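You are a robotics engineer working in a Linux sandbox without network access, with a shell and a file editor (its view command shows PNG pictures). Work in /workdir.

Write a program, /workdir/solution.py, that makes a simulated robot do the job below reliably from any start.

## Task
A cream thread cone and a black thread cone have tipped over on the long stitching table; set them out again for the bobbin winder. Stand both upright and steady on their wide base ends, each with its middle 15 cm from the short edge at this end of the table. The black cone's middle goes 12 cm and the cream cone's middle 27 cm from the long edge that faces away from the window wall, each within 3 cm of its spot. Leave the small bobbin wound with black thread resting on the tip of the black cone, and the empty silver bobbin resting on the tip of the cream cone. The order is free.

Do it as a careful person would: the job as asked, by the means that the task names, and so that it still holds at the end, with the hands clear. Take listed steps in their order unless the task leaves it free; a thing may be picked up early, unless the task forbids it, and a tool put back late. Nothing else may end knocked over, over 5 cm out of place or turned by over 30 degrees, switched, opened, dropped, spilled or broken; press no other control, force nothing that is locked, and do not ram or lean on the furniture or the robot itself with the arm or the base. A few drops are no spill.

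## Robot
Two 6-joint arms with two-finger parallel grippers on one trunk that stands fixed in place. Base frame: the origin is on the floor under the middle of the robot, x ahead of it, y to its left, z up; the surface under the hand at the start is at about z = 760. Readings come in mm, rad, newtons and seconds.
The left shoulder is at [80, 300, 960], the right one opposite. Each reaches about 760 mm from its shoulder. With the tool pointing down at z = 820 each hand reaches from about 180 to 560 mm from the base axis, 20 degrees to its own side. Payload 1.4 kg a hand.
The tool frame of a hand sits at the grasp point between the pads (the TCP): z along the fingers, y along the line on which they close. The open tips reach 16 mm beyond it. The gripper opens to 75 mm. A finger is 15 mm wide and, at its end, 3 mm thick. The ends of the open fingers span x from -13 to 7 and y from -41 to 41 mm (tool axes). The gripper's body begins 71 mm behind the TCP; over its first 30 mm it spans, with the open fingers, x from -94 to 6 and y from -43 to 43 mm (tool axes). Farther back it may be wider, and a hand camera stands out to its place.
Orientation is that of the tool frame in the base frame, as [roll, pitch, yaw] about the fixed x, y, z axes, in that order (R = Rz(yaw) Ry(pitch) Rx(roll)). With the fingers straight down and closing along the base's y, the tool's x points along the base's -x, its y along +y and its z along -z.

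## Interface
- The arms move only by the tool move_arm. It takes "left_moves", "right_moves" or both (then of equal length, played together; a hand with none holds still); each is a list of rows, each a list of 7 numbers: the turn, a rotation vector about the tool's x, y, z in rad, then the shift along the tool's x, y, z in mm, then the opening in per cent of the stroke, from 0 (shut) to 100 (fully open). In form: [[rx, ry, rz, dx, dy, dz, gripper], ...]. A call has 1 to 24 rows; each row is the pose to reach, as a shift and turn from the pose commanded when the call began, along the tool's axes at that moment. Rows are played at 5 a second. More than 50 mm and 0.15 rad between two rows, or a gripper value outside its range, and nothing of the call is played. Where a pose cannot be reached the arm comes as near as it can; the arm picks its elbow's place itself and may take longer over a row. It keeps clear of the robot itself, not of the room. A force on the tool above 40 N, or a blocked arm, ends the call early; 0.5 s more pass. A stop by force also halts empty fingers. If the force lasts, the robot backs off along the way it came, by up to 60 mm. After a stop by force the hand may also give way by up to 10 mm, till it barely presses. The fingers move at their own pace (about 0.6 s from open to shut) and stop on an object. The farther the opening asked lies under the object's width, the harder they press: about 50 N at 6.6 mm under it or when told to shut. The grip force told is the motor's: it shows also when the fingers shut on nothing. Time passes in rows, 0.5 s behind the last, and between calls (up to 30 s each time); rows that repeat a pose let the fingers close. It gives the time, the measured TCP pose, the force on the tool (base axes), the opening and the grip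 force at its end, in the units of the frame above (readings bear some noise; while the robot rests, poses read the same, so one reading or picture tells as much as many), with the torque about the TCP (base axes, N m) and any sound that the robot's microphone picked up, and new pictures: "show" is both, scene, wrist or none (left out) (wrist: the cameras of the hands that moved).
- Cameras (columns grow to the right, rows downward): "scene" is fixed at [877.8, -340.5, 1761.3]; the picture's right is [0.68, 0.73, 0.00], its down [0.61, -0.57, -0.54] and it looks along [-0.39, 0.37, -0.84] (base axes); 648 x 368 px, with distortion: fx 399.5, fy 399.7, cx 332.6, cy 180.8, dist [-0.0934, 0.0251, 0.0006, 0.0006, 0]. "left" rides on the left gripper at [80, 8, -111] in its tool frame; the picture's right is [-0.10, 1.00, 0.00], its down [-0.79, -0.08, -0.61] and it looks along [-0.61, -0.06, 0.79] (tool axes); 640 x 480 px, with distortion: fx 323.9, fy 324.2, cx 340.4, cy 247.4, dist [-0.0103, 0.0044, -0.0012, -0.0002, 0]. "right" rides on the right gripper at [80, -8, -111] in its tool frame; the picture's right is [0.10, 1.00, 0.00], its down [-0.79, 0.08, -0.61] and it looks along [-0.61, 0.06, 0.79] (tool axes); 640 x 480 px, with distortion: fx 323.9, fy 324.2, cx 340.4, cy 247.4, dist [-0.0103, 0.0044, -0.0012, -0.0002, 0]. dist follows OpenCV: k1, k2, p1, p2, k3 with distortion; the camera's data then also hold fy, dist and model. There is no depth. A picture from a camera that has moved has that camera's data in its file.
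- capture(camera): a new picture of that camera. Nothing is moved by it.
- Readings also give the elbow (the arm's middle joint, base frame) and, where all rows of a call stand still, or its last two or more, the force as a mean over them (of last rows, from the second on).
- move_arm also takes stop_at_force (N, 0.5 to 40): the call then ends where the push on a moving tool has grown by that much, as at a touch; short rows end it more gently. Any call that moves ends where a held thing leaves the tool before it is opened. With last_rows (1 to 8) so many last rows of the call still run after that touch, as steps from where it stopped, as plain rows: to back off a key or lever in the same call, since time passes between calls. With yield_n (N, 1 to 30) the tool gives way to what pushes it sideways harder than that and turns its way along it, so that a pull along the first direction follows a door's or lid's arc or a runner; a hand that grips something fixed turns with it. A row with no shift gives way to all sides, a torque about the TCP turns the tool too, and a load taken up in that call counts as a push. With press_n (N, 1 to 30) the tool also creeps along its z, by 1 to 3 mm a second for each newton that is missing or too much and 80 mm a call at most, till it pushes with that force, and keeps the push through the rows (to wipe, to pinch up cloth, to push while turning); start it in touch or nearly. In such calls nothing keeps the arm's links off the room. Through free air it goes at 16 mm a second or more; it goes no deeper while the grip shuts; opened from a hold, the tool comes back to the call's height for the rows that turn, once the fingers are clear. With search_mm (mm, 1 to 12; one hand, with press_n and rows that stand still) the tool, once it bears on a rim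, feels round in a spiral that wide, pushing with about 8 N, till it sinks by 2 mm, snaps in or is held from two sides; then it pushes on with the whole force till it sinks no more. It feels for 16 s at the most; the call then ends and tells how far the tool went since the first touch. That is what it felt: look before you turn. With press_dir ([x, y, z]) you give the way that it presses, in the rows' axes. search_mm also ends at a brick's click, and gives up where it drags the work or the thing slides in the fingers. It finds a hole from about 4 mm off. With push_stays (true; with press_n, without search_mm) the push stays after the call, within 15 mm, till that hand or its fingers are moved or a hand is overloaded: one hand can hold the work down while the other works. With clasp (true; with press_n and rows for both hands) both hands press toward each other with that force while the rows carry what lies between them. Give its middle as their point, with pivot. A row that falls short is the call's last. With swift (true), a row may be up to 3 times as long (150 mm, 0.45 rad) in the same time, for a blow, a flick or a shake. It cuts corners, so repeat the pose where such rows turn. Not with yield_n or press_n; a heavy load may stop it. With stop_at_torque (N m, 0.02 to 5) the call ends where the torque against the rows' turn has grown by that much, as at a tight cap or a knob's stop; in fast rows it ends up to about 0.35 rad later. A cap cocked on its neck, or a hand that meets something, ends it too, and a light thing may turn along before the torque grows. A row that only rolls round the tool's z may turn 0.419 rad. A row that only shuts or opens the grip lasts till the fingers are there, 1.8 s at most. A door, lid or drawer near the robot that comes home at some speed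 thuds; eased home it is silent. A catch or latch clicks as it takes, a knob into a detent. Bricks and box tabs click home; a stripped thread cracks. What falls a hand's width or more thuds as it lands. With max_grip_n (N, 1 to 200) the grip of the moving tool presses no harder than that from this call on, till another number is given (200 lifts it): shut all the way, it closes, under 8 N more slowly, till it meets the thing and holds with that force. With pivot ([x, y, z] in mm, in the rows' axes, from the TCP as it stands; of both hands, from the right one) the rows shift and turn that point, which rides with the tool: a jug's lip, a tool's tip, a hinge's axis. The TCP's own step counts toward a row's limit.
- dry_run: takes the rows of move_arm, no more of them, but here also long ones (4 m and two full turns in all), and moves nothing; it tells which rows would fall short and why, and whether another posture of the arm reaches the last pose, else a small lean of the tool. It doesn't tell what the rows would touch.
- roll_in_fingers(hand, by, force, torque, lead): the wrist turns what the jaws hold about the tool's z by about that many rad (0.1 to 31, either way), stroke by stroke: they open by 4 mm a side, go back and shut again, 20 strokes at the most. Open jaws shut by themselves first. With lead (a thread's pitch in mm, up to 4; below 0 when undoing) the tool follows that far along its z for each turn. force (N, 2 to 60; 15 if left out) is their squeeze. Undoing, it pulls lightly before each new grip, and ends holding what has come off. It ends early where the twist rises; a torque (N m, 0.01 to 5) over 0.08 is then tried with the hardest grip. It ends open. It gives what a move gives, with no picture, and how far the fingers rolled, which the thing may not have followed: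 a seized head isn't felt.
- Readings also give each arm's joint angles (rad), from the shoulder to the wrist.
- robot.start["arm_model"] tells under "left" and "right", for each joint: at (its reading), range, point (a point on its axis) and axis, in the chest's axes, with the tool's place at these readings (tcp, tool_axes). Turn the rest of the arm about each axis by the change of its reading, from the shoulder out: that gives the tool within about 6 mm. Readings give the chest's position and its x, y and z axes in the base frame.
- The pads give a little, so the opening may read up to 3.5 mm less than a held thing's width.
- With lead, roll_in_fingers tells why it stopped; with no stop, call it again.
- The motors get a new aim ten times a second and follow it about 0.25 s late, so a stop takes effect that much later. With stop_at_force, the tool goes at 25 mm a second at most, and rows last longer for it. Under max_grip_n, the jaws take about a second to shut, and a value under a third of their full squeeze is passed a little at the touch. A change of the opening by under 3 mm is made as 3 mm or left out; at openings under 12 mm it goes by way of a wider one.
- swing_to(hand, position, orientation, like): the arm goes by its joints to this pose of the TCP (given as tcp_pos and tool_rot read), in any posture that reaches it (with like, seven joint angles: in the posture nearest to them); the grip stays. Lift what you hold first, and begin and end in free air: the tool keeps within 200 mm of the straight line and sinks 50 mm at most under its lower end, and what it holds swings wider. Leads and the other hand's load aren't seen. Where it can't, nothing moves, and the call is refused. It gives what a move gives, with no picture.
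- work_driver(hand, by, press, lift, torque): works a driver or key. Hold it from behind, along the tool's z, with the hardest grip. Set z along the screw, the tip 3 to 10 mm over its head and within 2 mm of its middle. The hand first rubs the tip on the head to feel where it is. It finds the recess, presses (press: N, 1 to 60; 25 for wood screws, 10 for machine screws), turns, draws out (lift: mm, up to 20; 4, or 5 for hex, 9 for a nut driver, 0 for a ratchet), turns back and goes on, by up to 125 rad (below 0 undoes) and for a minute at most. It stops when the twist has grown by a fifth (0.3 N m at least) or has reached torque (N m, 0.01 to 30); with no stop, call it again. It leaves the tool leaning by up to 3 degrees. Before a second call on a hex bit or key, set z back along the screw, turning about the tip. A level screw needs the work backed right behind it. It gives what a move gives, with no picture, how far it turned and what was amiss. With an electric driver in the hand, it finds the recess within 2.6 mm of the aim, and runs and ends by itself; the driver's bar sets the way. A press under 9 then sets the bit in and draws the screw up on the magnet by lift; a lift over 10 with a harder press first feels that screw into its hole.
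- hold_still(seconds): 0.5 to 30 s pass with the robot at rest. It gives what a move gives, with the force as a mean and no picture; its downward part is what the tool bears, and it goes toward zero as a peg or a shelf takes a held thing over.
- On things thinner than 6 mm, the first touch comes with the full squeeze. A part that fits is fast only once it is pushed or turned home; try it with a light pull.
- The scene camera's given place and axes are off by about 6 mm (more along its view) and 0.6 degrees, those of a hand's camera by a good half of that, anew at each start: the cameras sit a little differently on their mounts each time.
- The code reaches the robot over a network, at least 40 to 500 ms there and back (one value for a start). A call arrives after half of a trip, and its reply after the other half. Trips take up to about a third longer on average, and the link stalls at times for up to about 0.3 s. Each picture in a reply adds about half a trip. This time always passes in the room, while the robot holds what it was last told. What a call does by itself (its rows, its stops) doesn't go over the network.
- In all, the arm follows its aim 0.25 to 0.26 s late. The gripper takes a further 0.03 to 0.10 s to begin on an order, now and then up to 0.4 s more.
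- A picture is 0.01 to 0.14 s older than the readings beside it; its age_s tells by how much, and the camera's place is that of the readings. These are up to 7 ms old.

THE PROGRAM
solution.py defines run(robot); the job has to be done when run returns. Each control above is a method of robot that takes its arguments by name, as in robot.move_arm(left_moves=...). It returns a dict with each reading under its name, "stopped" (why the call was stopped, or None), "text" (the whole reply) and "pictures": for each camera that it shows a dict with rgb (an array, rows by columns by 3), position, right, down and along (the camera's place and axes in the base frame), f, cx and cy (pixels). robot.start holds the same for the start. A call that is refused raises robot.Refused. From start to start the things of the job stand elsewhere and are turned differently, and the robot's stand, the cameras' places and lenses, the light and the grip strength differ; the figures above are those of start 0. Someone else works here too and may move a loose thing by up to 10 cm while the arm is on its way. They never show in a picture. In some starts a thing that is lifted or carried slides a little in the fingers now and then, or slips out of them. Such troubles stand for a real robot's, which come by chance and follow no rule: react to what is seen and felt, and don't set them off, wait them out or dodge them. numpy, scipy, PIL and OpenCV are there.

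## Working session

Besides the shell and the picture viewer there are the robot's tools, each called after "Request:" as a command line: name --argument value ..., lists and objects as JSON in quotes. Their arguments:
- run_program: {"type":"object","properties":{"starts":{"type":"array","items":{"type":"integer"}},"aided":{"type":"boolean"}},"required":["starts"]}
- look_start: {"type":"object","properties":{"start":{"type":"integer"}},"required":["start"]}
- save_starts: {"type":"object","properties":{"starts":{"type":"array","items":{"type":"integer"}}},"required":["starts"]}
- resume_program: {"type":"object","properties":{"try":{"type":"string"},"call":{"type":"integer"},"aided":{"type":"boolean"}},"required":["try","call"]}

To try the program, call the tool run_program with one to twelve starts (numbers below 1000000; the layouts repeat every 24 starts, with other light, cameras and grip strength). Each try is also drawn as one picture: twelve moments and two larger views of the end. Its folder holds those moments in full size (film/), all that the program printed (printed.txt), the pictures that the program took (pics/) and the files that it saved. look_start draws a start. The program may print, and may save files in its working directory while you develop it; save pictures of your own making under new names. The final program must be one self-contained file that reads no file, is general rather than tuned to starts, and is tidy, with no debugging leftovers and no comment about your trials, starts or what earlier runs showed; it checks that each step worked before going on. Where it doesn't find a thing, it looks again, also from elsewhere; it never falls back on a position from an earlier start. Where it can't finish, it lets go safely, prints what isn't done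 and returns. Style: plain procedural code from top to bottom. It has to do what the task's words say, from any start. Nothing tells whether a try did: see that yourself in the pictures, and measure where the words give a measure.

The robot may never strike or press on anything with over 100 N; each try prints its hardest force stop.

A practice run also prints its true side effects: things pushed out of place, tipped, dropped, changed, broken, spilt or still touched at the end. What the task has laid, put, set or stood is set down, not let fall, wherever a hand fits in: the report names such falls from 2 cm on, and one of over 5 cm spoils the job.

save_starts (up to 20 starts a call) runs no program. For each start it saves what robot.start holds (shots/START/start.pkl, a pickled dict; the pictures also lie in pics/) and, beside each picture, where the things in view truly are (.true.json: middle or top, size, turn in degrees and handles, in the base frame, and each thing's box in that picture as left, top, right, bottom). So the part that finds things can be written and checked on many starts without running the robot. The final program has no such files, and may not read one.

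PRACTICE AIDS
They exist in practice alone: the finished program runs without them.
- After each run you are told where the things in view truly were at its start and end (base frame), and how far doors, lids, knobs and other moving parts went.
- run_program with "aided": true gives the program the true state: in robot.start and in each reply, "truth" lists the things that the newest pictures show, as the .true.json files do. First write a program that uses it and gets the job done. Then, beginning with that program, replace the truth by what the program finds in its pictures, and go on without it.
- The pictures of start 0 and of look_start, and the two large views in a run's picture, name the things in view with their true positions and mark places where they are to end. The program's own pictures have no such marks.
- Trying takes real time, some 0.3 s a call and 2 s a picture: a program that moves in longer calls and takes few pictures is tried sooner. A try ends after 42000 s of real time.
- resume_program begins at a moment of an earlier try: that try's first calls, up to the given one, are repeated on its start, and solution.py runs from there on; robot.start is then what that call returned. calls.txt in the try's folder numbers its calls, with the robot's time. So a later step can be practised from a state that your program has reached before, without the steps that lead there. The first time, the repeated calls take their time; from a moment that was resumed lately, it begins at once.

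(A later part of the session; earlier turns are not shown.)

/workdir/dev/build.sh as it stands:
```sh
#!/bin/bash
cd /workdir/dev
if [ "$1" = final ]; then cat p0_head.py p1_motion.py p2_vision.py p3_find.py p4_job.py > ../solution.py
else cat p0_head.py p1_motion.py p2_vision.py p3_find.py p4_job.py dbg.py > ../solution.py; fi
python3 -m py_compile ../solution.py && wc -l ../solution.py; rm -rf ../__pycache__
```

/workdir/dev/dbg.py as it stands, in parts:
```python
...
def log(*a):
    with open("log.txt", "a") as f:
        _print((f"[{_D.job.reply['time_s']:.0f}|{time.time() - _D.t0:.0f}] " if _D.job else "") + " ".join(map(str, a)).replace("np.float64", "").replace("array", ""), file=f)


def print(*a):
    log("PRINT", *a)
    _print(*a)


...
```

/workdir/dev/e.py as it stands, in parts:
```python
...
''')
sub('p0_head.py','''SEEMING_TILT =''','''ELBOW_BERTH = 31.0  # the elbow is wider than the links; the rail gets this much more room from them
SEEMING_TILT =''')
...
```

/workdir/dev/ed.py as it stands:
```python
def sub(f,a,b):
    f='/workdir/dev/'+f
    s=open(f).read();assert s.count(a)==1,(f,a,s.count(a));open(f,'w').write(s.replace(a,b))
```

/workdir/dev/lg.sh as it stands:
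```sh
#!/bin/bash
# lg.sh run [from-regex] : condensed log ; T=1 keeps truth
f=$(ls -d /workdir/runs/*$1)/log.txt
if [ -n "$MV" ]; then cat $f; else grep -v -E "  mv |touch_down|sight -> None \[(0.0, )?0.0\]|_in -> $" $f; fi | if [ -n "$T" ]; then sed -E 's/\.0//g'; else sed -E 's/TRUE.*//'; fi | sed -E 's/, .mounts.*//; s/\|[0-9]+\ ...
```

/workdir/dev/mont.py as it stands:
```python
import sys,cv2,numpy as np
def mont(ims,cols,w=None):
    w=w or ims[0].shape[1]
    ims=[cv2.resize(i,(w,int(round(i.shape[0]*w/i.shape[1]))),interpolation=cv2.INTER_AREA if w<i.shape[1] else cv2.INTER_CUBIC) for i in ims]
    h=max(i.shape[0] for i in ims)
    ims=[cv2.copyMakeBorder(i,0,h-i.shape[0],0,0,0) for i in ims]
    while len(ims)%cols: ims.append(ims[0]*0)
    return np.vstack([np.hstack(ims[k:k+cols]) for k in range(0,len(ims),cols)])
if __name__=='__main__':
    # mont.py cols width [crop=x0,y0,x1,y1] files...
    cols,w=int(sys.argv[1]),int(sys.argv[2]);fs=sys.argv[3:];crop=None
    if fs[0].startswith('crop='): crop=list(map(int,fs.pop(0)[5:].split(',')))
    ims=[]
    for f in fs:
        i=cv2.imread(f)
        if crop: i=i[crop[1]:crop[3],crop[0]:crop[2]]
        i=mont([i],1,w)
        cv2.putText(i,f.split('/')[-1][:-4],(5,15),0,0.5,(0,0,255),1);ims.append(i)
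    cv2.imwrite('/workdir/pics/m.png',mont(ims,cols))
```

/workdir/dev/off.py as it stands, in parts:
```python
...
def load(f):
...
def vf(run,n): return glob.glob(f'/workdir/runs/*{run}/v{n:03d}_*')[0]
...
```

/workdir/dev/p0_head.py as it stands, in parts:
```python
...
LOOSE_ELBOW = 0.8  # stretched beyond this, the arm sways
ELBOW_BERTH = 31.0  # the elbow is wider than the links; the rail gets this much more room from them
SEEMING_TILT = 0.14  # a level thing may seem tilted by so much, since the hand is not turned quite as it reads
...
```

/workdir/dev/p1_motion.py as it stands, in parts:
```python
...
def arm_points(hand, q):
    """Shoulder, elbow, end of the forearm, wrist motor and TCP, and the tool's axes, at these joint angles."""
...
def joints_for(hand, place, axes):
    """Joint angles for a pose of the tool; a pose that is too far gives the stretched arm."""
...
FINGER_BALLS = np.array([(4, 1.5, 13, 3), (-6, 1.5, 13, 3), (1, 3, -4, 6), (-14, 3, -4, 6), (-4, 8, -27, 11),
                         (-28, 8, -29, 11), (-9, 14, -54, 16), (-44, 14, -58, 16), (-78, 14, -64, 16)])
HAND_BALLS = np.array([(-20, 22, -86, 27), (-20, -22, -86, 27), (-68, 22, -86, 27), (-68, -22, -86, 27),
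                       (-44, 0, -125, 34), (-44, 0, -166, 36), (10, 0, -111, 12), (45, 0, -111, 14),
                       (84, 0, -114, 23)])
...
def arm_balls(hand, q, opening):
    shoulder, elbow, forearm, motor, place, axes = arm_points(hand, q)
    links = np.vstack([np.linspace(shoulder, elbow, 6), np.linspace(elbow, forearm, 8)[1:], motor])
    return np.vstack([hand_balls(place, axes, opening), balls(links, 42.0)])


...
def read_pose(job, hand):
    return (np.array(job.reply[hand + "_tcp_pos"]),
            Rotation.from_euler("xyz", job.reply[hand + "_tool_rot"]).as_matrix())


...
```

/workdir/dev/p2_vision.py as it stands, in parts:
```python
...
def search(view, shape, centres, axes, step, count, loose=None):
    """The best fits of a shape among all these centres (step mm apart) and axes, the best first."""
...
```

```bash
cd /workdir/dev; cat off.py; sed -n 160,185p ../runs/021_start145/log.txt | cut -c1-200; grep -l leant ../runs/*/log.txt; grep -h leant ../runs/*/log.txt | cut -c1-220
```

```text
import sys,glob,pickle,json,time
sys.path.insert(0,'/workdir/dev')
from mont import mont
import os
for _p in ('p0_head','p1_motion','p2_vision','p3_find','p4_job'):
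    if os.path.exists(f'/workdir/dev/{_p}.py'): exec(compile(open(f'/workdir/dev/{_p}.py').read(),_p,'exec'))
np.set_printoptions(precision=1,suppress=True,linewidth=220)
NS=SimpleNamespace
def true_corner(s):
    t=json.load(open(f'/workdir/shots/{s%24}/pics/000_scene.true.json'))['things']
    b=t[1]['centre'];return np.array([250+50*round((b[0]-634)/50),150+50*round((b[1]-65)/50),760.])
MOUNTS={}
def fake(r,s):
    job=NS(reply=r,robot=NS(capture=lambda camera:r),mount_errors=MOUNTS.setdefault(s,{h:[] for h in SIDE}),load={h:None for h in SIDE},scene_shift=np.zeros(3),corner=true_corner(s),table_axes=np.diag([1.,-1,1]),cones={},bobbins=[],clutter=np.zeros((0,4)))
    job.rail=balls(np.vstack([on_table(job,*RAIL_POST,np.arange(0,450,20.0)),on_table(job,np.arange(100,900,20.0),RAIL_POST[1],450)]),25)
    return job
def snapview(f):
    r=pickle.load(open(f,'rb'));job=fake(r,int(f.split('start')[-1].split('/')[0].split('_')[0]))
    return job,look(job,list(r['pictures'])[0]),r.get('truth')
def startview(s,cam='scene'):
    r=pickle.load(open(f'/workdir/shots/{s}/start.pkl','rb'));job=fake(r,s)
    return job,look(job,cam),json.load(open(f'/workdir/shots/{s}/pics/000_scene.true.json'))['things']
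def draw(view,things,k=2,crop=None,text=''):
    im=view.rgb[...,::-1].copy()
    e=view.hidden-cv2.erode(view.hidden,np.ones((3,3),np.uint8));im[e>0]=(255,128,0)
    im=cv2.resize(im,None,fx=k,fy=k,interpolation=cv2.INTER_CUBIC)
    for t,c in zip(things,[(0,0,255),(0,200,0),(255,0,255),(0,200,255)]*5):
        for p in outline_in_picture(view,t)[1]: cv2.circle(im,tuple(np.round(((p+.5)*k-.5)).astype(int).tolist()),1,c,-1)
    if crop is not None:
        im=cv2.getRectSubPix(im,(int(crop[2]*k),int(crop[3]*k)),(float(crop[0]*k),float(crop[1]*k)))
    cv2.putText(im,text,(4,14),0,0.5,(255,0,0),1)
    return im
def save(ims,cols,w=None): cv2.imwrite('/workdir/pics/m.png',mont(ims,cols,w))
def load(f):
    d=pickle.load(open(f,'rb'));job=NS(**d['job']);v=NS(**d['view'])
    v.rgb=cv2.imdecode(d['rgb'],1);v.hidden=cv2.imdecode(d['hidden'],0);v.edges=sharp_edges(v.rgb);v.glare=glare_in(v.rgb)
    for t in [*job.things.values(),*[l for l in job.load.values() if l]]:
        if len(t.shape)==len(CONE): t.shape=CONE
    for t in job.things.values():
        if t.shape is not CONE: t.shape=SOME_BOBBIN
    T=[t for t in d['truth'] or [] if 'centre' in t and ('cone' in t['name'] or 'bobbin' in t['name'])]
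    return job,v,T
def hand_views(pat='01[123]_*'): return [f for f in sorted(glob.glob(f'/workdir/runs/{pat}/v*.pkl')) if '_scene_' not in f]
def vf(run,n): return glob.glob(f'/workdir/runs/*{run}/v{n:03d}_*')[0]
def remask(job,v,hand):
    v.hidden[:]=0
    for h in SIDE:
        place,axes=read_pose(job,h);opening=job.reply[h+'_opening']
        if h==hand:
            finger = FINGER_CORNERS + [0, opening / 2, 0]
            for corners in (finger, finger * [1, -1, 1], BODY_CORNERS):
                cv2.fillConvexPoly(v.hidden, cv2.convexHull(np.round(project(v, place + corners @ axes.T)).astype(np.int32)), 1)
        else: cover(v, arm_balls(h, joints_for(h, place, axes), opening))
    v.hidden = cv2.dilate(v.hidden, np.ones((5, 5), np.uint8))
[181|400]       mv right 1 at [ 644.  -234.3  799.6] defl [ 2.2 -1.3 -0.8] F [-3.2, -0.7, -0.8] q2 0.75 op 48.5 0.0 
[181|402]   LOOK 29 right reach_round [14] TRUE thread [389.0, -78.0, 822.0] 0; thread [392.0, 83.0, 822.0] 0; empty  [658.0, -236.0, 766.0] 0; bobbin [583.0, 73.0, 765.0] 0; thread [1034.0, -240.0, 8
[181|403] sight -> (0.61 [ 650.2 -235.1  770.9] ax [  2   2 100]) moved [ 0.2  1.3 -0.8]
[181|403] touch_down === right
[184|406]       mv right 1 at [ 647.3 -234.7  777.8] defl [ 4.9 -0.6  8.6] F [8.1, 2.4, 2.1] q2 0.75 op 48.5 0.1 
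[185|407]       mv right 1 at [ 647.2 -232.7  777.7] defl [ 3.5  0.  10. ] F [10.5, 1.3, 1.3] q2 0.76 op 48.5 0.4 
[185|409]   LOOK 30 right reach_round [2] TRUE thread [389.0, -78.0, 822.0] 0; thread [392.0, 83.0, 822.0] 0; empty  [658.0, -236.0, 766.0] 0; bobbin [583.0, 73.0, 765.0] 0; thread [1034.0, -240.0, 82
[185|409] sight -> (0.52 [ 650.1 -234.   769.3] ax [  1   3 100]) moved [-0.1  1.  -1.6]
[188|413]       mv right 1 at [ 650.4 -233.9  797.2] defl [ 2.3 -0.3  4.6] F [-15.4, -2.7, 0.1] q2 0.67 op 48.5 0.0 
[188|413] touch_down === right
[190|416]       mv right 1 at [ 651.8 -234.3  777.2] defl [ 3.5  0.  12.6] F [-8.5, -0.7, 3.0] q2 0.66 op 48.5 0.0 
[191|417]       mv right 1 at [ 651.9 -233.8  777.3] defl [ 3.7 -0.3 18.7] F [3.7, 1.0, 3.7] q2 0.66 op 48.5 0.5 
[191|419]   LOOK 31 right reach_round [3] TRUE thread [389.0, -78.0, 822.0] 0; thread [392.0, 83.0, 822.0] 0; empty  [658.0, -236.0, 766.0] 0; bobbin [583.0, 73.0, 765.0] 0; thread [1034.0, -240.0, 82
[191|420] sight -> (0.51 [ 651.7 -234.7  768.4] ax [  1   3 100]) moved [-4.4  0.3  2. ]
[191|420] reach_round -> (0.00 [ 1.5 -0.5 12.1] ax [-49   1 -87])
[192|422]       mv right 1 at [ 654.  -233.2  779.7] defl [2.1 0.6 2.4] F [11.6, 1.6, -1.3] q2 0.64 op 48.5 0.0 ('EXTRA', {'the right forearm leant on something, up to 6 N': ''})
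[192|422] PRINT Setback: the right arm touches something.
[192|422] recover === 
[195|426]       mv right 1 at [ 640.6 -236.2  829.7] defl [ -1.6  -1.3 -12.9] F [0.5, 0.3, -2.8] q2 0.65 op 48.5 0.1 
[195|426] attend_to === empty
[195|426] pick_up === empty ['tip', 'aside']
[195|426] plan_grasp -> empty ['tip', 'aside'] left cost -1.87 [590.7  59.6 780.2] head 12 lean 31 op 48.0 room 35
[200|433]       mv right 19 at [ 250.8 -224.4  939.7] defl [ 4.7 -0.8 -0.7] F [4.0, 1.4, 0.0] q2 2.06 op 48.5 0.1 
[205|440]       mv left 18 at [523.7  39.2 901.8] defl [-1.1  0.9  4.1] F [-4.1, 3.9, -1.4] q2 0.94 op 75.1 0.0 
[205|442]   LOOK 32 left hover_over [8] TRUE thread [389.0, -78.0, 822.0] 0; thread [392.0, 83.0, 822.0] 0; empty  [658.0, -236.0, 766.0] 0; bobbin [583.0, 73.0, 765.0] 0
[205|442] sight -> None [0.0]
../runs/020_start145/log.txt
../runs/021_start145/log.txt
[270|520]       mv right 8 at [ 687.2 -270.9  827.7] defl [-1.2  3.8  9.7] F [-9.9, -0.8, 1.4] q2 0.92 op 48.1 0.1 ('EXTRA', {'the right forearm leant on something, up to 7 N': ''})
[273|526]       mv right 1 at [ 697.8 -265.2  823.1] defl [ 4.  13.1 29.4] F [-14.3, -0.2, 3.4] q2 0.89 op 48.1 0.1 ('EXTRA', {'the right forearm leant on something, up to 20 N': ''})
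[274|528]       mv right 1 at [ 698.9 -264.2  821.4] defl [ 7.  17.6 33.4] F [-15.1, 0.9, 4.8] q2 0.88 op 48.1 0.0 ('EXTRA', {'the right forearm leant on something, up to 17 N': ''})
[275|529]       mv right 1 at [ 696.3 -263.8  814.1] defl [ 8.6 18.3 32.1] F [-17.1, 1.0, 4.6] q2 0.89 op 48.1 0.0 ('EXTRA', {'the right forearm leant on something, up to 20 N': ''})
[276|530]       mv right 1 at [ 694.8 -263.1  812. ] defl [ 6.5 18.7 28.2] F [-9.0, 0.9, 3.9] q2 0.89 op 48.1 0.1 ('EXTRA', {'the right forearm leant on something, up to 16 N': ''})
[276|532]       mv right 1 at [ 694.8 -263.1  811.8] defl [ 6.  18.5 28.7] F [-13.7, 1.2, 4.0] q2 0.89 op 48.1 0.0 ('EXTRA', {'the right forearm leant on something, up to 13 N': ''})
[290|556]       mv right 8 at [ 687.6 -269.4  827.1] defl [-0.7  1.8  8.3] F [-8.6, -0.4, 1.6] q2 0.90 op 48.1 0.0 ('EXTRA', {'the right forearm leant on something, up to 4 N': '', 'stops so far': 1})
[293|562]       mv right 1 at [ 698.3 -264.2  823. ] defl [ 4.7 13.2 29.2] F [-13.9, 0.0, 4.4] q2 0.88 op 48.1 0.1 ('EXTRA', {'the right forearm leant on something, up to 18 N': '', 'stops so far': 1})
[294|564]       mv right 1 at [ 697.9 -263.4  815.6] defl [ 8.5 18.4 32.2] F [-4.1, 2.4, 4.2] q2 0.88 op 48.1 0.1 ('EXTRA', {'the right forearm leant on something, up to 23 N': '', 'stops so far': 1})
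[295|565]       mv right 1 at [ 693.6 -263.6  809.7] defl [ 8.4 18.2 30. ] F [-3.3, 2.8, 4.1] q2 0.89 op 48.1 0.0 ('EXTRA', {'the right forearm leant on something, up to 17 N': '', 'stops so far': 1})
[296|566]       mv right 1 at [ 696.  -263.1  811.4] defl [ 6.6 18.5 27. ] F [-8.3, 1.2, 3.6] q2 0.89 op 48.1 0.0 ('EXTRA', {'the right forearm leant on something, up to 15 N': '', 'stops so far': 1})
[297|568]       mv right 1 at [ 694.5 -263.1  810.2] defl [ 6.6 18.4 26.8] F [-9.6, 0.5, 3.7] q2 0.89 op 48.1 0.1 ('EXTRA', {'the right forearm leant on something, up to 14 N': '', 'stops so far': 1})
[300|577]       mv right 1 at [ 710.8 -253.6  795.7] defl [ 6.9 31.  30.2] F [-17.2, 1.5, 4.5] q2 0.74 op 48.1 0.1 ('EXTRA', {'the right forearm leant on something, up to 30 N': '', 'stops so far': 1})
[301|578]       mv right 1 at [ 710.7 -255.6  787.6] defl [ 9.7 31.5 33. ] F [-5.4, 3.7, 5.2] q2 0.76 op 48.1 0.1 ('EXTRA', {'the right forearm leant on something, up to 20 N': '', 'stops so far': 1})
[302|580]       mv right 1 at [ 715.1 -253.1  787.5] defl [ 9.7 31.  33.2] F [-22.2, -0.2, 5.9] q2 0.73 op 48.1 0.0 ('EXTRA', {'the right forearm leant on something, up to 19 N': '', 'stops so far': 1})
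[306|590]       mv right 1 at [ 705.7 -257.4  789.8] defl [ 6.5 27.6 -5.9] F [18.8, 7.8, -3.9] q2 0.77 op 48.1 0.0 ('EXTRA', {'the right forearm leant on something, up to 24 N': '', 'stops so far': 1})
[306|592]       mv right 1 at [ 697.4 -256.8  784.7] defl [ -0.6  28.3 -13.4] F [11.3, 5.7, -3.5] q2 0.80 op 48.1 0.1 ('EXTRA', {'the right forearm leant on something, up to 19 N': '', 'stops so far': 1})
[307|593]       mv right 1 at [ 696.  -255.3  783.4] defl [ -7.3  29.2 -22.6] F [3.9, 4.6, -3.2] q2 0.79 op 48.1 0.1 ('EXTRA', {'the right forearm leant on something, up to 15 N': '', 'stops so far': 1})
[308|595]       mv right 1 at [ 696.7 -256.6  784.3] defl [ -9.7  30.3 -25.4] F [-5.4, 3.6, -2.6] q2 0.79 op 48.1 0.1 ('EXTRA', {'the right forearm leant on something, up to 15 N': '', 'stops so far': 1})
[309|596]       mv right 1 at [ 698.1 -256.2  785.2] defl [ -6.8  30.3 -21.7] F [12.4, 6.5, -3.5] q2 0.79 op 48.1 0.0 ('EXTRA', {'the right forearm leant on something, up to 15 N': '', 'stops so far': 1})
[311|600]       mv right 1 at [ 711.5 -254.2  794.8] defl [ 5.4 30.8 27.1] F [-15.8, 3.0, 4.4] q2 0.75 op 48.1 0.0 ('EXTRA', {'the right forearm leant on something, up to 18 N': '', 'stops so far': 1})
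[312|602]       mv right 1 at [ 710.4 -254.3  788. ] defl [ 9.1 32.  32.7] F [-3.5, 3.4, 5.5] q2 0.76 op 48.1 0.2 ('EXTRA', {'the right forearm leant on something, up to 21 N': '', 'stops so far': 1})
[313|603]       mv right 1 at [ 716.9 -253.3  788.1] defl [11.  32.9 32.2] F [0.4, 5.2, 3.4] q2 0.72 op 48.1 0.0 ('EXTRA', {'the right forearm leant on something, up to 19 N': '', 'stops so far': 1})
[317|612]       mv right 1 at [ 708.4 -255.8  789.7] defl [ 7.1 29.3 -5.6] F [11.4, 7.2, -2.6] q2 0.75 op 48.1 0.0 ('EXTRA', {'the right forearm leant on something, up to 20 N': '', 'stops so far': 1})
[318|614]       mv right 1 at [ 706.2 -255.9  790.2] defl [ 6.2 30.4 -7.7] F [16.8, 6.8, -2.5] q2 0.76 op 48.1 0.1 ('EXTRA', {'the right forearm leant on something, up to 19 N': '', 'stops so far': 1})
[318|616]       mv right 1 at [ 698.7 -255.6  787.1] defl [ -6.6  29.5 -18.7] F [-5.8, 4.1, -2.3] q2 0.75 op 48.1 0.1 ('EXTRA', {'the right forearm leant on something, up to 15 N': '', 'stops so far': 1})
[319|617]       mv right 1 at [ 699.2 -256.   785. ] defl [ -6.8  31.4 -20.1] F [-6.0, 3.6, -2.6] q2 0.76 op 48.1 0.0 ('EXTRA', {'the right forearm leant on something, up to 15 N': '', 'stops so far': 1})
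[320|618]       mv right 1 at [ 700.3 -255.7  787.4] defl [ -6.6  31.5 -19.8] F [-0.7, 4.2, -2.9] q2 0.76 op 48.1 0.1 ('EXTRA', {'the right forearm leant on something, up to 16 N': '', 'stops so far': 1})
[322|621]       mv right 1 at [ 713.6 -253.7  795.4] defl [ 5.6 32.  28. ] F [-17.4, 2.5, 6.0] q2 0.71 op 48.1 0.1 ('EXTRA', {'the right forearm leant on something, up to 21 N': '', 'stops so far': 1})
[323|623]       mv right 1 at [ 713.6 -253.7  788.1] defl [10.4 34.  33. ] F [-4.5, 3.8, 4.6] q2 0.72 op 48.1 0.0 ('EXTRA', {'the right forearm leant on something, up to 19 N': '', 'stops so far': 1})
[324|624]       mv right 1 at [ 716.  -253.3  787.6] defl [12.8 32.5 38.9] F [-11.8, 2.9, 5.9] q2 0.71 op 48.1 0.0 ('EXTRA', {'the right forearm leant on something, up to 17 N': '', 'stops so far': 1})
[328|633]       mv right 1 at [ 707.6 -257.8  789.3] defl [ 6.  27.9 -5.5] F [9.7, 6.1, -3.2] q2 0.76 op 48.1 0.0 ('EXTRA', {'the right forearm leant on something, up to 19 N': '', 'stops so far': 1})
[329|635]       mv right 1 at [ 702.7 -254.7  788.2] defl [ -2.3  30.3 -15.9] F [1.3, 5.8, -2.6] q2 0.74 op 48.1 0.1 ('EXTRA', {'the right forearm leant on something, up to 13 N': '', 'stops so far': 1})
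[329|636]       mv right 1 at [ 699.2 -255.9  784.3] defl [ -4.3  31.8 -16.4] F [6.7, 5.9, -4.1] q2 0.77 op 48.1 0.1 ('EXTRA', {'the right forearm leant on something, up to 18 N': '', 'stops so far': 1})
[330|637]       mv right 1 at [ 699.6 -255.5  785.8] defl [ -6.7  31.7 -20.3] F [9.9, 5.9, -3.7] q2 0.76 op 48.1 0.2 ('EXTRA', {'the right forearm leant on something, up to 16 N': '', 'stops so far': 1})
[331|638]       mv right 1 at [ 699.7 -255.5  786. ] defl [ -7.2  31.9 -19.8] F [13.9, 5.5, -2.7] q2 0.76 op 48.1 0.1 ('EXTRA', {'the right forearm leant on something, up to 15 N': '', 'stops so far': 1})
[334|641]       mv right 1 at [ 713.5 -254.   793.8] defl [ 5.3 32.4 26.9] F [-16.1, 2.5, 4.5] q2 0.71 op 48.1 0.0 ('EXTRA', {'the right forearm leant on something, up to 20 N': '', 'stops so far': 1})
[335|643]       mv right 1 at [ 713.6 -253.6  788.1] defl [ 9.9 32.8 33.7] F [-4.5, 4.9, 5.2] q2 0.72 op 48.1 0.1 ('EXTRA', {'the right forearm leant on something, up to 24 N': '', 'stops so far': 1})
[335|645]       mv right 1 at [ 715.1 -253.6  787.5] defl [10.  32.4 37. ] F [-17.2, 2.4, 5.7] q2 0.71 op 48.1 0.1 ('EXTRA', {'the right forearm leant on something, up to 20 N': '', 'stops so far': 1})
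[339|653]       mv right 1 at [ 710.5 -256.1  789.3] defl [ 7.9 29.9 -5.1] F [3.0, 5.5, 0.8] q2 0.73 op 48.1 0.0 ('EXTRA', {'the right forearm leant on something, up to 24 N': '', 'stops so far': 1})
[340|654]       mv right 1 at [ 707.8 -255.5  789.7] defl [ 6.4 31.3 -7.2] F [13.0, 7.4, -2.2] q2 0.74 op 48.1 0.0 ('EXTRA', {'the right forearm leant on something, up to 21 N': '', 'stops so far': 1})
[340|656]       mv right 1 at [ 707.3 -255.4  790. ] defl [  3.6  30.7 -10.2] F [9.4, 6.2, -2.8] q2 0.74 op 48.1 0.1 ('EXTRA', {'the right forearm leant on something, up to 17 N': '', 'stops so far': 1})
[341|657]       mv right 1 at [ 706.7 -255.5  789.2] defl [ 4.8 30.8 -8.4] F [1.1, 5.0, -0.9] q2 0.74 op 48.1 0.1 ('EXTRA', {'the right forearm leant on something, up to 17 N': '', 'stops so far': 1})
[342|659]       mv right 1 at [ 706.2 -255.2  789.7] defl [  1.7  30.9 -11.8] F [3.3, 5.2, -0.9] q2 0.74 op 48.1 0.0 ('EXTRA', {'the right forearm leant on something, up to 15 N': '', 'stops so far': 1})
[345|663]       mv right 1 at [ 716.2 -253.   795.5] defl [ 6.8 33.6 29. ] F [-23.4, 1.1, 4.3] q2 0.68 op 48.1 0.0 ('EXTRA', {'the right forearm leant on something, up to 22 N': '', 'stops so far': 1})
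[346|664]       mv right 1 at [ 715.1 -253.5  788. ] defl [10.5 35.2 33.8] F [-2.6, 4.1, 5.4] q2 0.71 op 48.1 0.1 ('EXTRA', {'the right forearm leant on something, up to 19 N': '', 'stops so far': 1})
[346|665]       mv right 1 at [ 716.4 -253.   787.8] defl [ 8.5 35.  33.9] F [-21.1, 1.4, 4.7] q2 0.70 op 48.1 0.0 ('EXTRA', {'the right forearm leant on something, up to 20 N': '', 'stops so far': 1})
[351|673]       mv right 1 at [ 705.3 -253.1  838.3] defl [ -2.5   1.1 -12.3] F [12.3, 2.5, -2.5] q2 0.71 op 48.1 0.1 ('EXTRA', {'the right forearm leant on something, up to 19 N': '', 'stops so far': 1})
[362|690]       mv right 1 at [ 700.5 -263.2  822.7] defl [ 5.1 14.5 28.8] F [-14.9, 0.9, 3.7] q2 0.85 op 48.1 0.0 ('EXTRA', {'the right forearm leant on something, up to 18 N': '', 'stops so far': 1})
[364|692]       mv right 1 at [ 699.2 -261.6  814.9] defl [ 8.7 18.6 33.1] F [-8.6, 1.5, 4.9] q2 0.86 op 48.1 0.1 ('EXTRA', {'the right forearm leant on something, up to 22 N': '', 'stops so far': 1})
[364|693]       mv right 1 at [ 696.5 -261.3  810.8] defl [ 8.  21.1 29.1] F [-19.2, -0.5, 4.2] q2 0.86 op 48.1 0.0 ('EXTRA', {'the right forearm leant on something, up to 16 N': '', 'stops so far': 1})
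[365|694]       mv right 1 at [ 696.5 -261.3  810.8] defl [ 8.5 21.4 31. ] F [-6.4, 2.8, 4.1] q2 0.86 op 48.1 0.0 ('EXTRA', {'the right forearm leant on something, up to 15 N': '', 'stops so far': 1})
[366|695]       mv right 1 at [ 695.1 -261.5  807.7] defl [ 7.8 21.5 29.4] F [-3.1, 2.8, 4.5] q2 0.87 op 48.1 0.0 ('EXTRA', {'the right forearm leant on something, up to 15 N': '', 'stops so far': 1})
[381|717]       mv right 8 at [ 691.9 -267.   831.4] defl [ 2.4  4.1 12.2] F [4.4, 2.2, 1.6] q2 0.87 op 48.1 0.0 ('EXTRA', {'the right forearm leant on something, up to 5 N': '', 'stops so far': 2})
[384|723]       mv right 1 at [ 697.9 -263.4  819.2] defl [ 6.  14.8 28.6] F [-22.6, -1.1, 4.0] q2 0.87 op 48.1 0.0 ('EXTRA', {'the right forearm leant on something, up to 20 N': '', 'stops so far': 2})
[385|724]       mv right 1 at [ 698.4 -263.2  817.6] defl [ 8.5 19.1 32.8] F [-5.3, 1.5, 5.2] q2 0.87 op 48.1 0.1 ('EXTRA', {'the right forearm leant on something, up to 18 N': '', 'stops so far': 2})
[386|725]       mv right 1 at [ 697.4 -263.3  816.7] defl [ 9.2 18.7 33.4] F [-6.9, 2.0, 4.6] q2 0.87 op 48.1 0.0 ('EXTRA', {'the right forearm leant on something, up to 15 N': '', 'stops so far': 2})
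[386|726]       mv right 1 at [ 696.5 -263.2  814.6] defl [ 7.4 18.6 30.6] F [-14.7, -0.4, 4.5] q2 0.87 op 48.1 0.3 ('EXTRA', {'the right forearm leant on something, up to 16 N': '', 'stops so far': 2})
[387|727]       mv right 1 at [ 696.5 -263.2  814.7] defl [ 6.7 18.7 30.5] F [-10.2, 1.8, 4.1] q2 0.88 op 48.1 0.0 ('EXTRA', {'the right forearm leant on something, up to 15 N': '', 'stops so far': 2})
[391|733]       mv right 1 at [ 701.  -254.5  802.2] defl [-0.4  0.9 -1.3] F [0.5, 0.1, -1.0] q2 0.84 op 48.1 0.1 ('EXTRA', {'the right forearm leant on something, up to 4 N': '', 'stops so far': 3})
[404|753]       mv right 1 at [ 700.  -263.1  824.4] defl [ 5.  14.3 30. ] F [-12.6, 0.4, 3.9] q2 0.86 op 48.1 0.1 ('EXTRA', {'the right forearm leant on something, up to 18 N': '', 'stops so far': 3})
[406|755]       mv right 1 at [ 700.2 -263.1  820.2] defl [ 9.4 18.8 36.3] F [-9.6, 1.3, 4.9] q2 0.86 op 48.1 0.0 ('EXTRA', {'the right forearm leant on something, up to 18 N': '', 'stops so far': 3})
[406|756]       mv right 1 at [ 695.9 -262.9  812.2] defl [ 8.8 19.5 31.3] F [-2.0, 2.9, 3.8] q2 0.86 op 48.1 0.0 ('EXTRA', {'the right forearm leant on something, up to 22 N': '', 'stops so far': 3})
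[407|757]       mv right 1 at [ 695.3 -262.4  811. ] defl [ 8.  18.9 31.6] F [-6.0, 2.8, 4.4] q2 0.87 op 48.1 0.1 ('EXTRA', {'the right forearm leant on something, up to 15 N': '', 'stops so far': 3})
[408|758]       mv right 1 at [ 696.6 -262.3  810.4] defl [ 6.9 19.  28.2] F [-13.1, 1.2, 3.4] q2 0.87 op 48.1 0.0 ('EXTRA', {'the right forearm leant on something, up to 13 N': '', 'stops so far': 3})
[412|765]       mv right 1 at [ 711.8 -253.5  797.8] defl [ 6.5 31.4 31.9] F [-15.8, 3.1, 4.3] q2 0.72 op 48.1 0.1 ('EXTRA', {'the right forearm leant on something, up to 26 N': '', 'stops so far': 3})
[413|767]       mv right 1 at [ 711.  -254.   787.6] defl [ 8.6 33.3 32.7] F [-9.1, 2.7, 6.2] q2 0.73 op 48.1 0.0 ('EXTRA', {'the right forearm leant on something, up to 23 N': '', 'stops so far': 3})
[414|768]       mv right 1 at [ 714.5 -253.6  787.6] defl [ 9.7 33.2 35.5] F [-17.2, 2.9, 6.5] q2 0.72 op 48.1 0.0 ('EXTRA', {'the right forearm leant on something, up to 19 N': '', 'stops so far': 3})
[417|777]       mv right 1 at [ 708.5 -255.4  789.8] defl [ 6.4 29.5 -4.9] F [7.9, 6.0, -2.8] q2 0.73 op 48.1 0.1 ('EXTRA', {'the right forearm leant on something, up to 19 N': '', 'stops so far': 3})
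[418|778]       mv right 1 at [ 703.6 -255.4  788.2] defl [ 2.8 30.9 -9.2] F [20.6, 7.9, -5.9] q2 0.76 op 48.1 0.0 ('EXTRA', {'the right forearm leant on something, up to 22 N': '', 'stops so far': 3})
[419|780]       mv right 1 at [ 696.5 -255.4  783.2] defl [ -9.6  31.3 -22.4] F [7.9, 5.7, -4.0] q2 0.76 op 48.1 0.0 ('EXTRA', {'the right forearm leant on something, up to 16 N': '', 'stops so far': 3})
[420|781]       mv right 1 at [ 702.7 -254.9  791.8] defl [ -7.9  33.3 -19.4] F [14.0, 8.2, -4.6] q2 0.74 op 48.1 0.1 ('EXTRA', {'the right forearm leant on something, up to 16 N': '', 'stops so far': 3})
[421|783]       mv right 1 at [ 701.9 -255.1  787.9] defl [ -5.4  33.3 -17.4] F [18.1, 6.9, -4.5] q2 0.76 op 48.1 0.0 ('EXTRA', {'the right forearm leant on something, up to 16 N': '', 'stops so far': 3})
[423|786]       mv right 1 at [ 713.9 -254.1  797.4] defl [ 5.2 33.3 30.2] F [-13.3, 3.5, 3.5] q2 0.72 op 48.1 0.1 ('EXTRA', {'the right forearm leant on something, up to 16 N': '', 'stops so far': 3})
[424|787]       mv right 1 at [ 715.3 -253.2  793.4] defl [ 7.2 34.5 32.5] F [-5.6, 3.4, 3.8] q2 0.70 op 48.1 0.0 ('EXTRA', {'the right forearm leant on something, up to 25 N': '', 'stops so far': 3})
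[425|789]       mv right 1 at [ 717.1 -253.5  787.8] defl [13.3 35.  39.1] F [-5.4, 3.9, 4.1] q2 0.72 op 48.1 0.1 ('EXTRA', {'the right forearm leant on something, up to 21 N': '', 'stops so far': 3})
[426|791]       mv right 1 at [ 718.6 -253.   787.1] defl [11.8 33.4 39.3] F [-22.2, 1.0, 6.4] q2 0.70 op 48.1 0.1 ('EXTRA', {'the right forearm leant on something, up to 18 N': '', 'stops so far': 3})
[429|799]       mv right 1 at [ 706.9 -257.3  789.5] defl [ 5.3 28.7 -5.8] F [12.2, 5.1, -2.3] q2 0.75 op 48.1 0.0 ('EXTRA', {'the right forearm leant on something, up to 23 N': '', 'stops so far': 3})
[430|801]       mv right 1 at [ 699.2 -255.6  785.7] defl [ -2.6  30.1 -14. ] F [11.0, 7.2, -3.3] q2 0.75 op 48.1 0.0 ('EXTRA', {'the right forearm leant on something, up to 16 N': '', 'stops so far': 3})
[431|802]       mv right 1 at [ 696.1 -255.9  780.7] defl [ -6.9  32.  -19.4] F [17.4, 7.5, -4.1] q2 0.78 op 48.1 0.1 ('EXTRA', {'the right forearm leant on something, up to 16 N': '', 'stops so far': 3})
[432|803]       mv right 1 at [ 697.5 -255.9  784.3] defl [ -9.6  31.6 -23.4] F [-7.5, 3.5, -2.6] q2 0.76 op 48.1 0.1 ('EXTRA', {'the right forearm leant on something, up to 19 N': '', 'stops so far': 3})
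[433|804]       mv right 1 at [ 702.4 -255.3  791.8] defl [ -7.6  32.  -19.3] F [-3.5, 4.8, -2.8] q2 0.74 op 48.1 0.0 ('EXTRA', {'the right forearm leant on something, up to 17 N': '', 'stops so far': 3})
[436|809]       mv right 1 at [ 713.3 -254.1  795.3] defl [ 5.1 32.6 27.9] F [-15.2, 1.7, 4.6] q2 0.73 op 48.1 0.1 ('EXTRA', {'the right forearm leant on something, up to 16 N': '', 'stops so far': 3})
[436|810]       mv right 1 at [ 714.5 -253.3  793.8] defl [ 7.7 33.9 33.2] F [-8.1, 4.1, 4.0] q2 0.71 op 48.1 0.1 ('EXTRA', {'the right forearm leant on something, up to 21 N': '', 'stops so far': 3})
[440|818]       mv right 1 at [ 707.  -255.6  789.4] defl [ 4.  31.7 -5.8] F [0.6, 5.0, 0.5] q2 0.73 op 48.1 0.1 ('EXTRA', {'the right forearm leant on something, up to 20 N': '', 'stops so far': 3})
[440|819]       mv right 1 at [ 704.1 -256.1  788.7] defl [ 2.4 32.7 -9.1] F [15.0, 6.3, -3.0] q2 0.74 op 48.1 0.0 ('EXTRA', {'the right forearm leant on something, up to 21 N': '', 'stops so far': 3})
[441|821]       mv right 1 at [ 699.3 -255.3  785.3] defl [ -7.8  31.6 -20.3] F [5.6, 5.0, -3.3] q2 0.75 op 48.1 0.0 ('EXTRA', {'the right forearm leant on something, up to 16 N': '', 'stops so far': 3})
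[442|822]       mv right 1 at [ 703.7 -254.9  791.4] defl [ -8.   33.6 -19.9] F [15.1, 7.2, -3.6] q2 0.72 op 48.1 0.0 ('EXTRA', {'the right forearm leant on something, up to 16 N': '', 'stops so far': 3})
[443|823]       mv right 1 at [ 703.5 -255.4  789.6] defl [ -5.2  33.1 -15.8] F [16.2, 7.6, -2.3] q2 0.73 op 48.1 0.1 ('EXTRA', {'the right forearm leant on something, up to 15 N': '', 'stops so far': 3})
[445|827]       mv right 1 at [ 716.  -252.9  797.7] defl [ 6.2 34.2 30.6] F [-15.7, 3.7, 4.0] q2 0.69 op 48.1 0.1 ('EXTRA', {'the right forearm leant on something, up to 17 N': '', 'stops so far': 3})
[446|829]       mv right 1 at [ 713.3 -254.4  787.1] defl [ 8.3 35.  32.2] F [-22.4, 2.1, 5.4] q2 0.70 op 48.1 0.0 ('EXTRA', {'the right forearm leant on something, up to 21 N': '', 'stops so far': 3})
[447|830]       mv right 1 at [ 717.1 -253.2  787.7] defl [ 7.3 33.8 32.6] F [-19.9, 1.6, 4.8] q2 0.68 op 48.1 0.1 ('EXTRA', {'the right forearm leant on something, up to 22 N': '', 'stops so far': 3})
[451|837]       mv right 1 at [ 708.  -256.7  789.6] defl [ 5.5 29.8 -5.8] F [13.7, 5.9, -1.7] q2 0.74 op 48.1 0.0 ('EXTRA', {'the right forearm leant on something, up to 21 N': '', 'stops so far': 3})
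[452|839]       mv right 1 at [ 699.8 -256.1  783.6] defl [ -3.9  30.7 -17.9] F [18.7, 8.5, -5.5] q2 0.76 op 48.1 0.0 ('EXTRA', {'the right forearm leant on something, up to 19 N': '', 'stops so far': 3})
[452|840]       mv right 1 at [ 698.4 -256.2  785.5] defl [ -8.1  30.3 -20.5] F [13.7, 6.4, -4.6] q2 0.74 op 48.1 0.0 ('EXTRA', {'the right forearm leant on something, up to 17 N': '', 'stops so far': 3})
[453|841]       mv right 1 at [ 699.7 -255.8  785.1] defl [ -8.3  31.9 -20.9] F [0.3, 5.7, -1.9] q2 0.74 op 48.1 0.1 ('EXTRA', {'the right forearm leant on something, up to 15 N': '', 'stops so far': 3})
[454|842]       mv right 1 at [ 699.9 -255.6  785.2] defl [ -9.5  31.9 -21.9] F [-5.5, 4.6, -2.1] q2 0.75 op 48.1 0.1 ('EXTRA', {'the right forearm leant on something, up to 15 N': '', 'stops so far': 3})
[457|845]       mv right 1 at [ 715.1 -253.4  797.3] defl [ 5.9 33.2 29.9] F [-12.0, 3.3, 4.1] q2 0.70 op 48.1 0.0 ('EXTRA', {'the right forearm leant on something, up to 18 N': '', 'stops so far': 3})
[458|846]       mv right 1 at [ 713.  -253.8  788.3] defl [ 8.1 34.  32.7] F [-5.6, 4.0, 5.4] q2 0.70 op 48.1 0.0 ('EXTRA', {'the right forearm leant on something, up to 30 N': '', 'stops so far': 3})
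[458|848]       mv right 1 at [ 715.7 -253.6  787.4] defl [11.3 33.2 38.7] F [-4.8, 4.1, 5.4] q2 0.70 op 48.1 0.1 ('EXTRA', {'the right forearm leant on something, up to 19 N': '', 'stops so far': 3})
[463|858]       mv right 1 at [ 704.8 -253.6  839.3] defl [ -2.3   1.2 -10.9] F [5.2, 0.6, -1.8] q2 0.72 op 48.1 0.1 ('EXTRA', {'the right forearm leant on something, up to 17 N': '', 'stops so far': 3})
[192|422]       mv right 1 at [ 654.  -233.2  779.7] defl [2.1 0.6 2.4] F [11.6, 1.6, -1.3] q2 0.64 op 48.5 0.0 ('EXTRA', {'the right forearm leant on something, up to 6 N': ''})
```

```bash
cd /workdir/dev; export OMP_NUM_THREADS=1 OPENBLAS_NUM_THREADS=1; cat > t80.py <<'E'
from off import *
for n in (28,29,30,31):
    job,v,T=load(vf('021_start145',n))
    q=joints_for('right',*read_pose(job,'right'))
    P=arm_points('right',q)
    print(n,np.round(q,2).tolist(),job.reply['right_joint angles'],'elbow',P[1],'fore',P[2],job.reply['right_elbow'])
    links=arm_balls('right',q,48)[2*len(FINGER_BALLS)+len(HAND_BALLS):]
    d=cdist(links[:,:3],job.rail[:,:3]);i,j=np.unravel_index(d.argmin(),d.shape);print('  est',d.min(),links[i],job.rail[j])
    post=np.array([350,-357.]);d=np.linalg.norm(links[:,:2]-post,axis=1);print('  true',d.min(),links[d.argmin()])
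E
python3 t80.py; ls ../runs/021_start145/film | head -20
```

```text
28 [0.14, 1.11, 0.76, 0.79, 0.19, 0.3] [0.143, 1.108, 0.0, 0.766, 0.785, 1.763, 0.302] elbow [ 313.8 -263.4 1077.4] fore [ 563.  -227.4 1061.9] [314.0, -262.9, 1078.0]
  est 103.32979400375618 [ 349.4 -258.2 1075.2   42. ] [ 351.2 -361.4 1080.    25. ]
  true 98.78620289302053 [ 349.4 -258.2 1075.2   42. ]
29 [0.14, 1.18, 0.75, 0.73, 0.19, 0.3] [0.143, 1.175, 0.0, 0.754, 0.733, 1.759, 0.302] elbow [ 321.1 -262.4 1061.4] fore [ 569.  -226.7 1031.8] [321.2, -262.0, 1062.2]
  est 103.5233411522604 [ 321.1 -262.4 1061.4   42. ] [ 351.2 -361.4 1060.    25. ]
  true 98.933042518243 [ 321.1 -262.4 1061.4   42. ]
30 [0.15, 1.22, 0.76, 0.68, 0.19, 0.3] [0.145, 1.216, 0.0, 0.763, 0.679, 1.761, 0.302] elbow [ 324.8 -261.2 1051.6] fore [ 570.8 -225.1 1009.5] [325.1, -260.9, 1052.0]
  est 104.00558929880106 [ 324.8 -261.2 1051.6   42. ] [ 351.2 -361.4 1060.    25. ]
  true 99.0839471929663 [ 324.8 -261.2 1051.6   42. ]
31 [0.14, 1.27, 0.66, 0.74, 0.19, 0.3] [0.141, 1.265, 0.0, 0.665, 0.735, 1.759, 0.3] elbow [ 329.1 -261.5 1039.1] fore [ 577.1 -226.  1009.6] [328.9, -261.9, 1039.0]
  est 102.31952747793693 [ 329.1 -261.5 1039.1   42. ] [ 351.2 -361.4 1040.    25. ]
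  true 97.73870398402649 [ 329.1 -261.5 1039.1   42. ]
00_0s.png
01_27s.png
02_49s.png
03_74s.png
04_96s.png
05_121s.png
06_142s.png
07_168s.png
08_211s.png
09_268s.png
10_316s.png
11_343s.png
```

```bash
cd /workdir/dev; python3 - <<'E'
from ed import sub
sub('p0_head.py','ELBOW_BERTH = 31.0','ELBOW_BERTH = 34.0')
import glob,re
for f in sorted(glob.glob('/workdir/runs/0[12]*/log.txt')):
    L=open(f).read().split('\n')
    for i,l in enumerate(L):
        if 'PRINT' in l and ('left the tool' in l or 'slipped' in l):
            mv=[x for x in L[:i] if '  mv ' in x][-1]
            bef=[x for x in L[:i] if 'TRUE' in x]
            aft=[x for x in L[i:] if 'TRUE' in x]
            at=[x for x in L[:i] if 'pick_up' in x][-1:]
            def th(x): return re.findall(r'(\w+) +\[([^\]]*)\] (\S+?)(?:;|$)',x.split('TRUE')[1])
            out=''
            if bef and aft:
                b=th(bef[-1]);a=[t for x in aft[:3] for t in th(x)]
                nm=at[0].split()[3] if at else ''
                key={'wound':'bobbin','empty':'empty'}.get(nm,'thread')
                out=f"{nm} "+' | '.join(sorted({f"{t[0]} {t[1]} tilt {t[2]}" for t in a if t not in b}))[:130]
            print(f.split('/')[3],re.search(r'at (\[[^\]]*\])',mv).group(1),out.replace('.0',''))
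E
```

```text
016_start98 [ 412.4 -124.9  890. ] cream thread 480, -125, 822 tilt 0
016_start98 [ 293.  -306.   814.6] empty empty 291, -307, 766 tilt 0 | thread 737, -290, 822 tilt 0
016_start98 [ 333.9 -299.   897.6] empty empty 327, -305, 766 tilt 0
017_start107 [625.6  23.9 819.1] black thread 625, 23, 787 tilt 96
017_start107 [617.5  33.1 818.4] black thread 615, 28, 787 tilt 96
018_start120 [414.9  31.8 895.3] black thread 557, 94, 826 tilt 8 | thread 565, 89, 822 tilt 0 | thread 850, -393, 822 tilt 0
018_start121 [575.2 -23.6 857.9] cream thread 592, -10, 787 tilt 96
018_start121 [538.5 -33.3 859. ] cream thread 543, -19, 787 tilt 96
018_start126 [402.4 -90.6 807.2] empty bobbin 406, -97, 765 tilt 0 | thread 817, -340, 822 tilt 0 | thread 897, -340, 822 tilt 0
018_start126 [ 526.6 -145.1  869.2] cream empty 574, -169, 766 tilt 0 | thread 540, -118, 787 tilt 96
020_start145 [541.7 -15.9 840.9] cream thread 578, -16, 787 tilt 96
021_start145 [619.9 110.6 840.7] black 
021_start172 [386.6  35.2 899.2] black thread 489, -272, 824 tilt 3 | thread 490, -270, 822 tilt 0
021_start172 [ 497.7 -239.3  930.4] black thread 495, -274, 822 tilt 0
021_start174 [553.1  -4.3 852.1] black thread 569, -21, 787 tilt 96
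021_start174 [505.6 -19.3 849.5] black thread 522, -41, 787 tilt 96
```

```bash
cd /workdir/dev; ./build.sh; T=1 MV=1 W=215 ./lg.sh 021_start172 2>/dev/null | awk '/stands 20 mm/{f=1} f' | grep -v -E "sight|touch_down|_in ->|take_in" | sed -E 's/; empty.*//; s/F \[[^]]*\]//' | head -64
```

```text
1652 ../solution.py
[86] PRINT Setback: the black cone stands 20 mm off its spot.
[86] recover === 
[86] attend_to === cream
[86] pick_up === cream ['spot']
[86] plan_grasp -> cream ['spot'] right cost -2.77 [623.9 -56.9 799.4] head 2 lean 45 op 66 room 11
[92]       mv right 18 at [536.1 -56.7 900.6] defl [-1.4 -2.9  2.1]  q2 1.49 op 75 0 
[92]   LOOK 13 right hover_over [3] TRUE thread [633, -50, 787] 96; thread [387, 16, 822] 0
[92] plan_grasp -> cream ['spot'] right cost -3.30 [617.3 -38.  808.9] head 1 lean 45 op 75 room 11
[98]       mv right 5 at [590.9 -38.1 878.9] defl [0.9 1.6 5.5]  q2 1.16 op 75 0.1 
[98]   LOOK 14 right hover_over [3] TRUE thread [633, -50, 787] 96; thread [387, 16, 822] 0
[101]       mv right 1 at [606.5 -39.8 842.2] defl [-0.9  1.6  8.6]  q2 1.15 op 75 0.1 
[102]       mv right 1 at [603.8 -41.8 833.5] defl [1.4 1.1 9.3]  q2 1.16 op 75 0.1 
[102]   LOOK 15 right reach_round [9] TRUE thread [633, -50, 787] 96; thread [387, 16, 822] 0
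[105]       mv right 1 at [616.3 -39.2 806.3] defl [-1.6  1.7  5.4]  q2 1.10 op 75 0.1 
[105]   LOOK 16 right reach_round [2] TRUE thread [633, -50, 787] 96; thread [387, 16, 822] 0
[105] reach_round -> (00 [-5.9 -2.1 12.3] ax [ 81   1 -59])
[107]       mv right 1 at [616.6 -38.5 807.3] defl [0.3 0.7 1. ]  q2 1.10 op 75 0.1 
[109]       mv right 2 at [616.2 -38.8 806.3] defl [-0.1  0.4  0. ]  q2 1.10 op 51.7 37.1 
[112]       mv right 1 at [609.4 -42.1 834.6] defl [ -8.9  -4.5 -26. ]  q2 14 op 51.7 37.2 
[112]   LOOK 17 right check_load [9] TRUE thread [626, -53, 813] 93; thread [387, 16, 822] 0
[112] check_load -> ('(00 [-6.2 -0.1 12.8] ax [ 81   2 -59])', [(0.72)])
[121]       mv right 13 at [ 400.9 -130.5  873.5] defl [ 0.8 -1.1 -3.2]  q2 1.45 op 51.7 36.9 
[121]   LOOK 18 right check_load [3] TRUE thread [407, -127, 864] 3; thread [387, 16, 822] 0
[121] check_load -> ('(00 [-6.8 -1.  14.5] ax [ 80   1 -60])', [(0.73)])
[121] carry -> spot [ 402.6 -128.5  835.1] head -65 lean 54
[124]       mv right 1 at [ 400.9 -130.7  833.2] defl [-1.  -1.1  3.6]  q2 1.46 op 51.7 37.3 
[125]       mv right 1 at [ 403.  -129.7  833. ] defl [-2.8 -2.   7.6]  q2 1.44 op 51.7 37.5 
[125]   LOOK 19 scene align_with_scene [] TRUE thread [409, -126, 825] 4; thread [387, 16, 822] 0
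[125] align_with_scene -> (False, 'shift', ([11.2, 16. ,  0. ]), 'corner', ([249.8, 147.5, 760. ]), {'cream': ([-1. , -0.7])})
[125] let_go === right
[127]       mv right 1 at [ 403.4 -129.4  834.1] defl [0.4 0.3 1.1]  q2 1.44 op 51.7 36.6 
[129]       mv right 2 at [ 402.9 -129.3  833.7] defl [-0.1  0.4  0.7]  q2 1.44 op 74.6 0.2 
[132]       mv right 1 at [ 403.8 -129.2  912.5] defl [-1.  -0.  -6.6]  q2 1.38 op 74.6 0.1 
[132] check_cone === cream right
[132]   LOOK 20 right check_cone [3] TRUE thread [405, -126, 822] 0; thread [387, 16, 822] 0
[132] check_spot === cream 17
[140]       mv right 12 at [ 249.  -300.   939.8] defl [ 0.1  1.8 -0. ]  q2 2.11 op 74.6 0 
[140]   LOOK 21 scene align_with_scene [] TRUE thread [405, -126, 822] 0; thread [387, 16, 822] 0
[140] align_with_scene -> (True, 'shift', ([ 4.3, 23.6,  0. ]), 'corner', ([242.9, 155.1, 760. ]), {'cream': ([ 6.5, -7.9])})
[140] attend_to === black
[140] pick_up === black ['spot', 'aside']
[140] plan_grasp -> black ['spot', 'aside'] right cost -0.76 [385.6  14.7 847.9] head 44 lean 15 op 75 room 42
[145]       mv right 15 at [354.5 -15.1 899. ] defl [-1.8 -4.1  0. ]  q2 1.89 op 74.6 0 
[145]   LOOK 22 right hover_over [3] TRUE thread [405, -126, 822] 0; thread [387, 16, 822] 0
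[145] plan_grasp -> black ['spot', 'aside'] right cost -0.83 [388.   36.3 855.5] head 44 lean 15 op 75 room 42
[154]       mv right 10 at [384.8  32.5 936.8] defl [ 0.8 -1.2  4.5]  q2 13 op 74.6 0 
[154]   LOOK 23 right hover_over [3] TRUE thread [405, -126, 822] 0; thread [387, 16, 822] 0
[157]       mv right 1 at [385.7  32.6 889.6] defl [0.4 2.  8.6]  q2 1.18 op 74.6 0 
[157]   LOOK 24 right reach_round [3] TRUE thread [405, -126, 822] 0; thread [387, 16, 822] 0
[161]       mv right 1 at [386.3  31.6 851.8] defl [0.1 3.1 7.5]  q2 1.29 op 74.6 0 
[161]   LOOK 25 right reach_round [3] TRUE thread [405, -126, 822] 0; thread [387, 16, 822] 0
[161] reach_round -> (00 [ 6.8  0.3 20. ] ax [-18   1 -98])
[163]       mv right 1 at [385.3  32.2 851.5] defl [-1.   0.6 -0.3]  q2 1.29 op 74.6 0 
[165]       mv right 2 at [385.5  32.  851.6] defl [-0.8  0.4 -0.2]  q2 1.29 op 51.9 39.7 
[167]       mv right 1 at [384.9  31.5 890.5] defl [ -1.8  -1.8 -13.4]  q2 1.17 op 51.9 39.7 
[167]   LOOK 26 right check_load [3] TRUE thread [405, -126, 822] 0; thread [387, 16, 861] 1
[167] check_load -> ('(00 [ 6.3 -0.  19.3] ax [-18   1 -98])', [(0.73)])
[172]       mv right 10 at [386.6  35.2 899.2] defl [-0.2  0.1  0. ]  q2 17 op 20.1 39.3 
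[172] PRINT Setback: the right arm stopped: stopped in row 7 (right hand): the held thing left the tool; the commanded pose is now the measured one.
[172] recover === 
[172] put_aside === right
[177]       mv right 18 at [ 494.7 -275.   895.4] defl [ 2.1  1.4 13. ]  q2 1.35 op 20.2 39.2 
[177]   LOOK 27 right check_load [3] TRUE thread [405, -126, 822] 0; thread [489, -272, 824] 3
[177] check_load -> ('(00 [11.8 -0.  57.8] ax [-24   2 -97])', [(0.21), (0.43), (0.23)])
```

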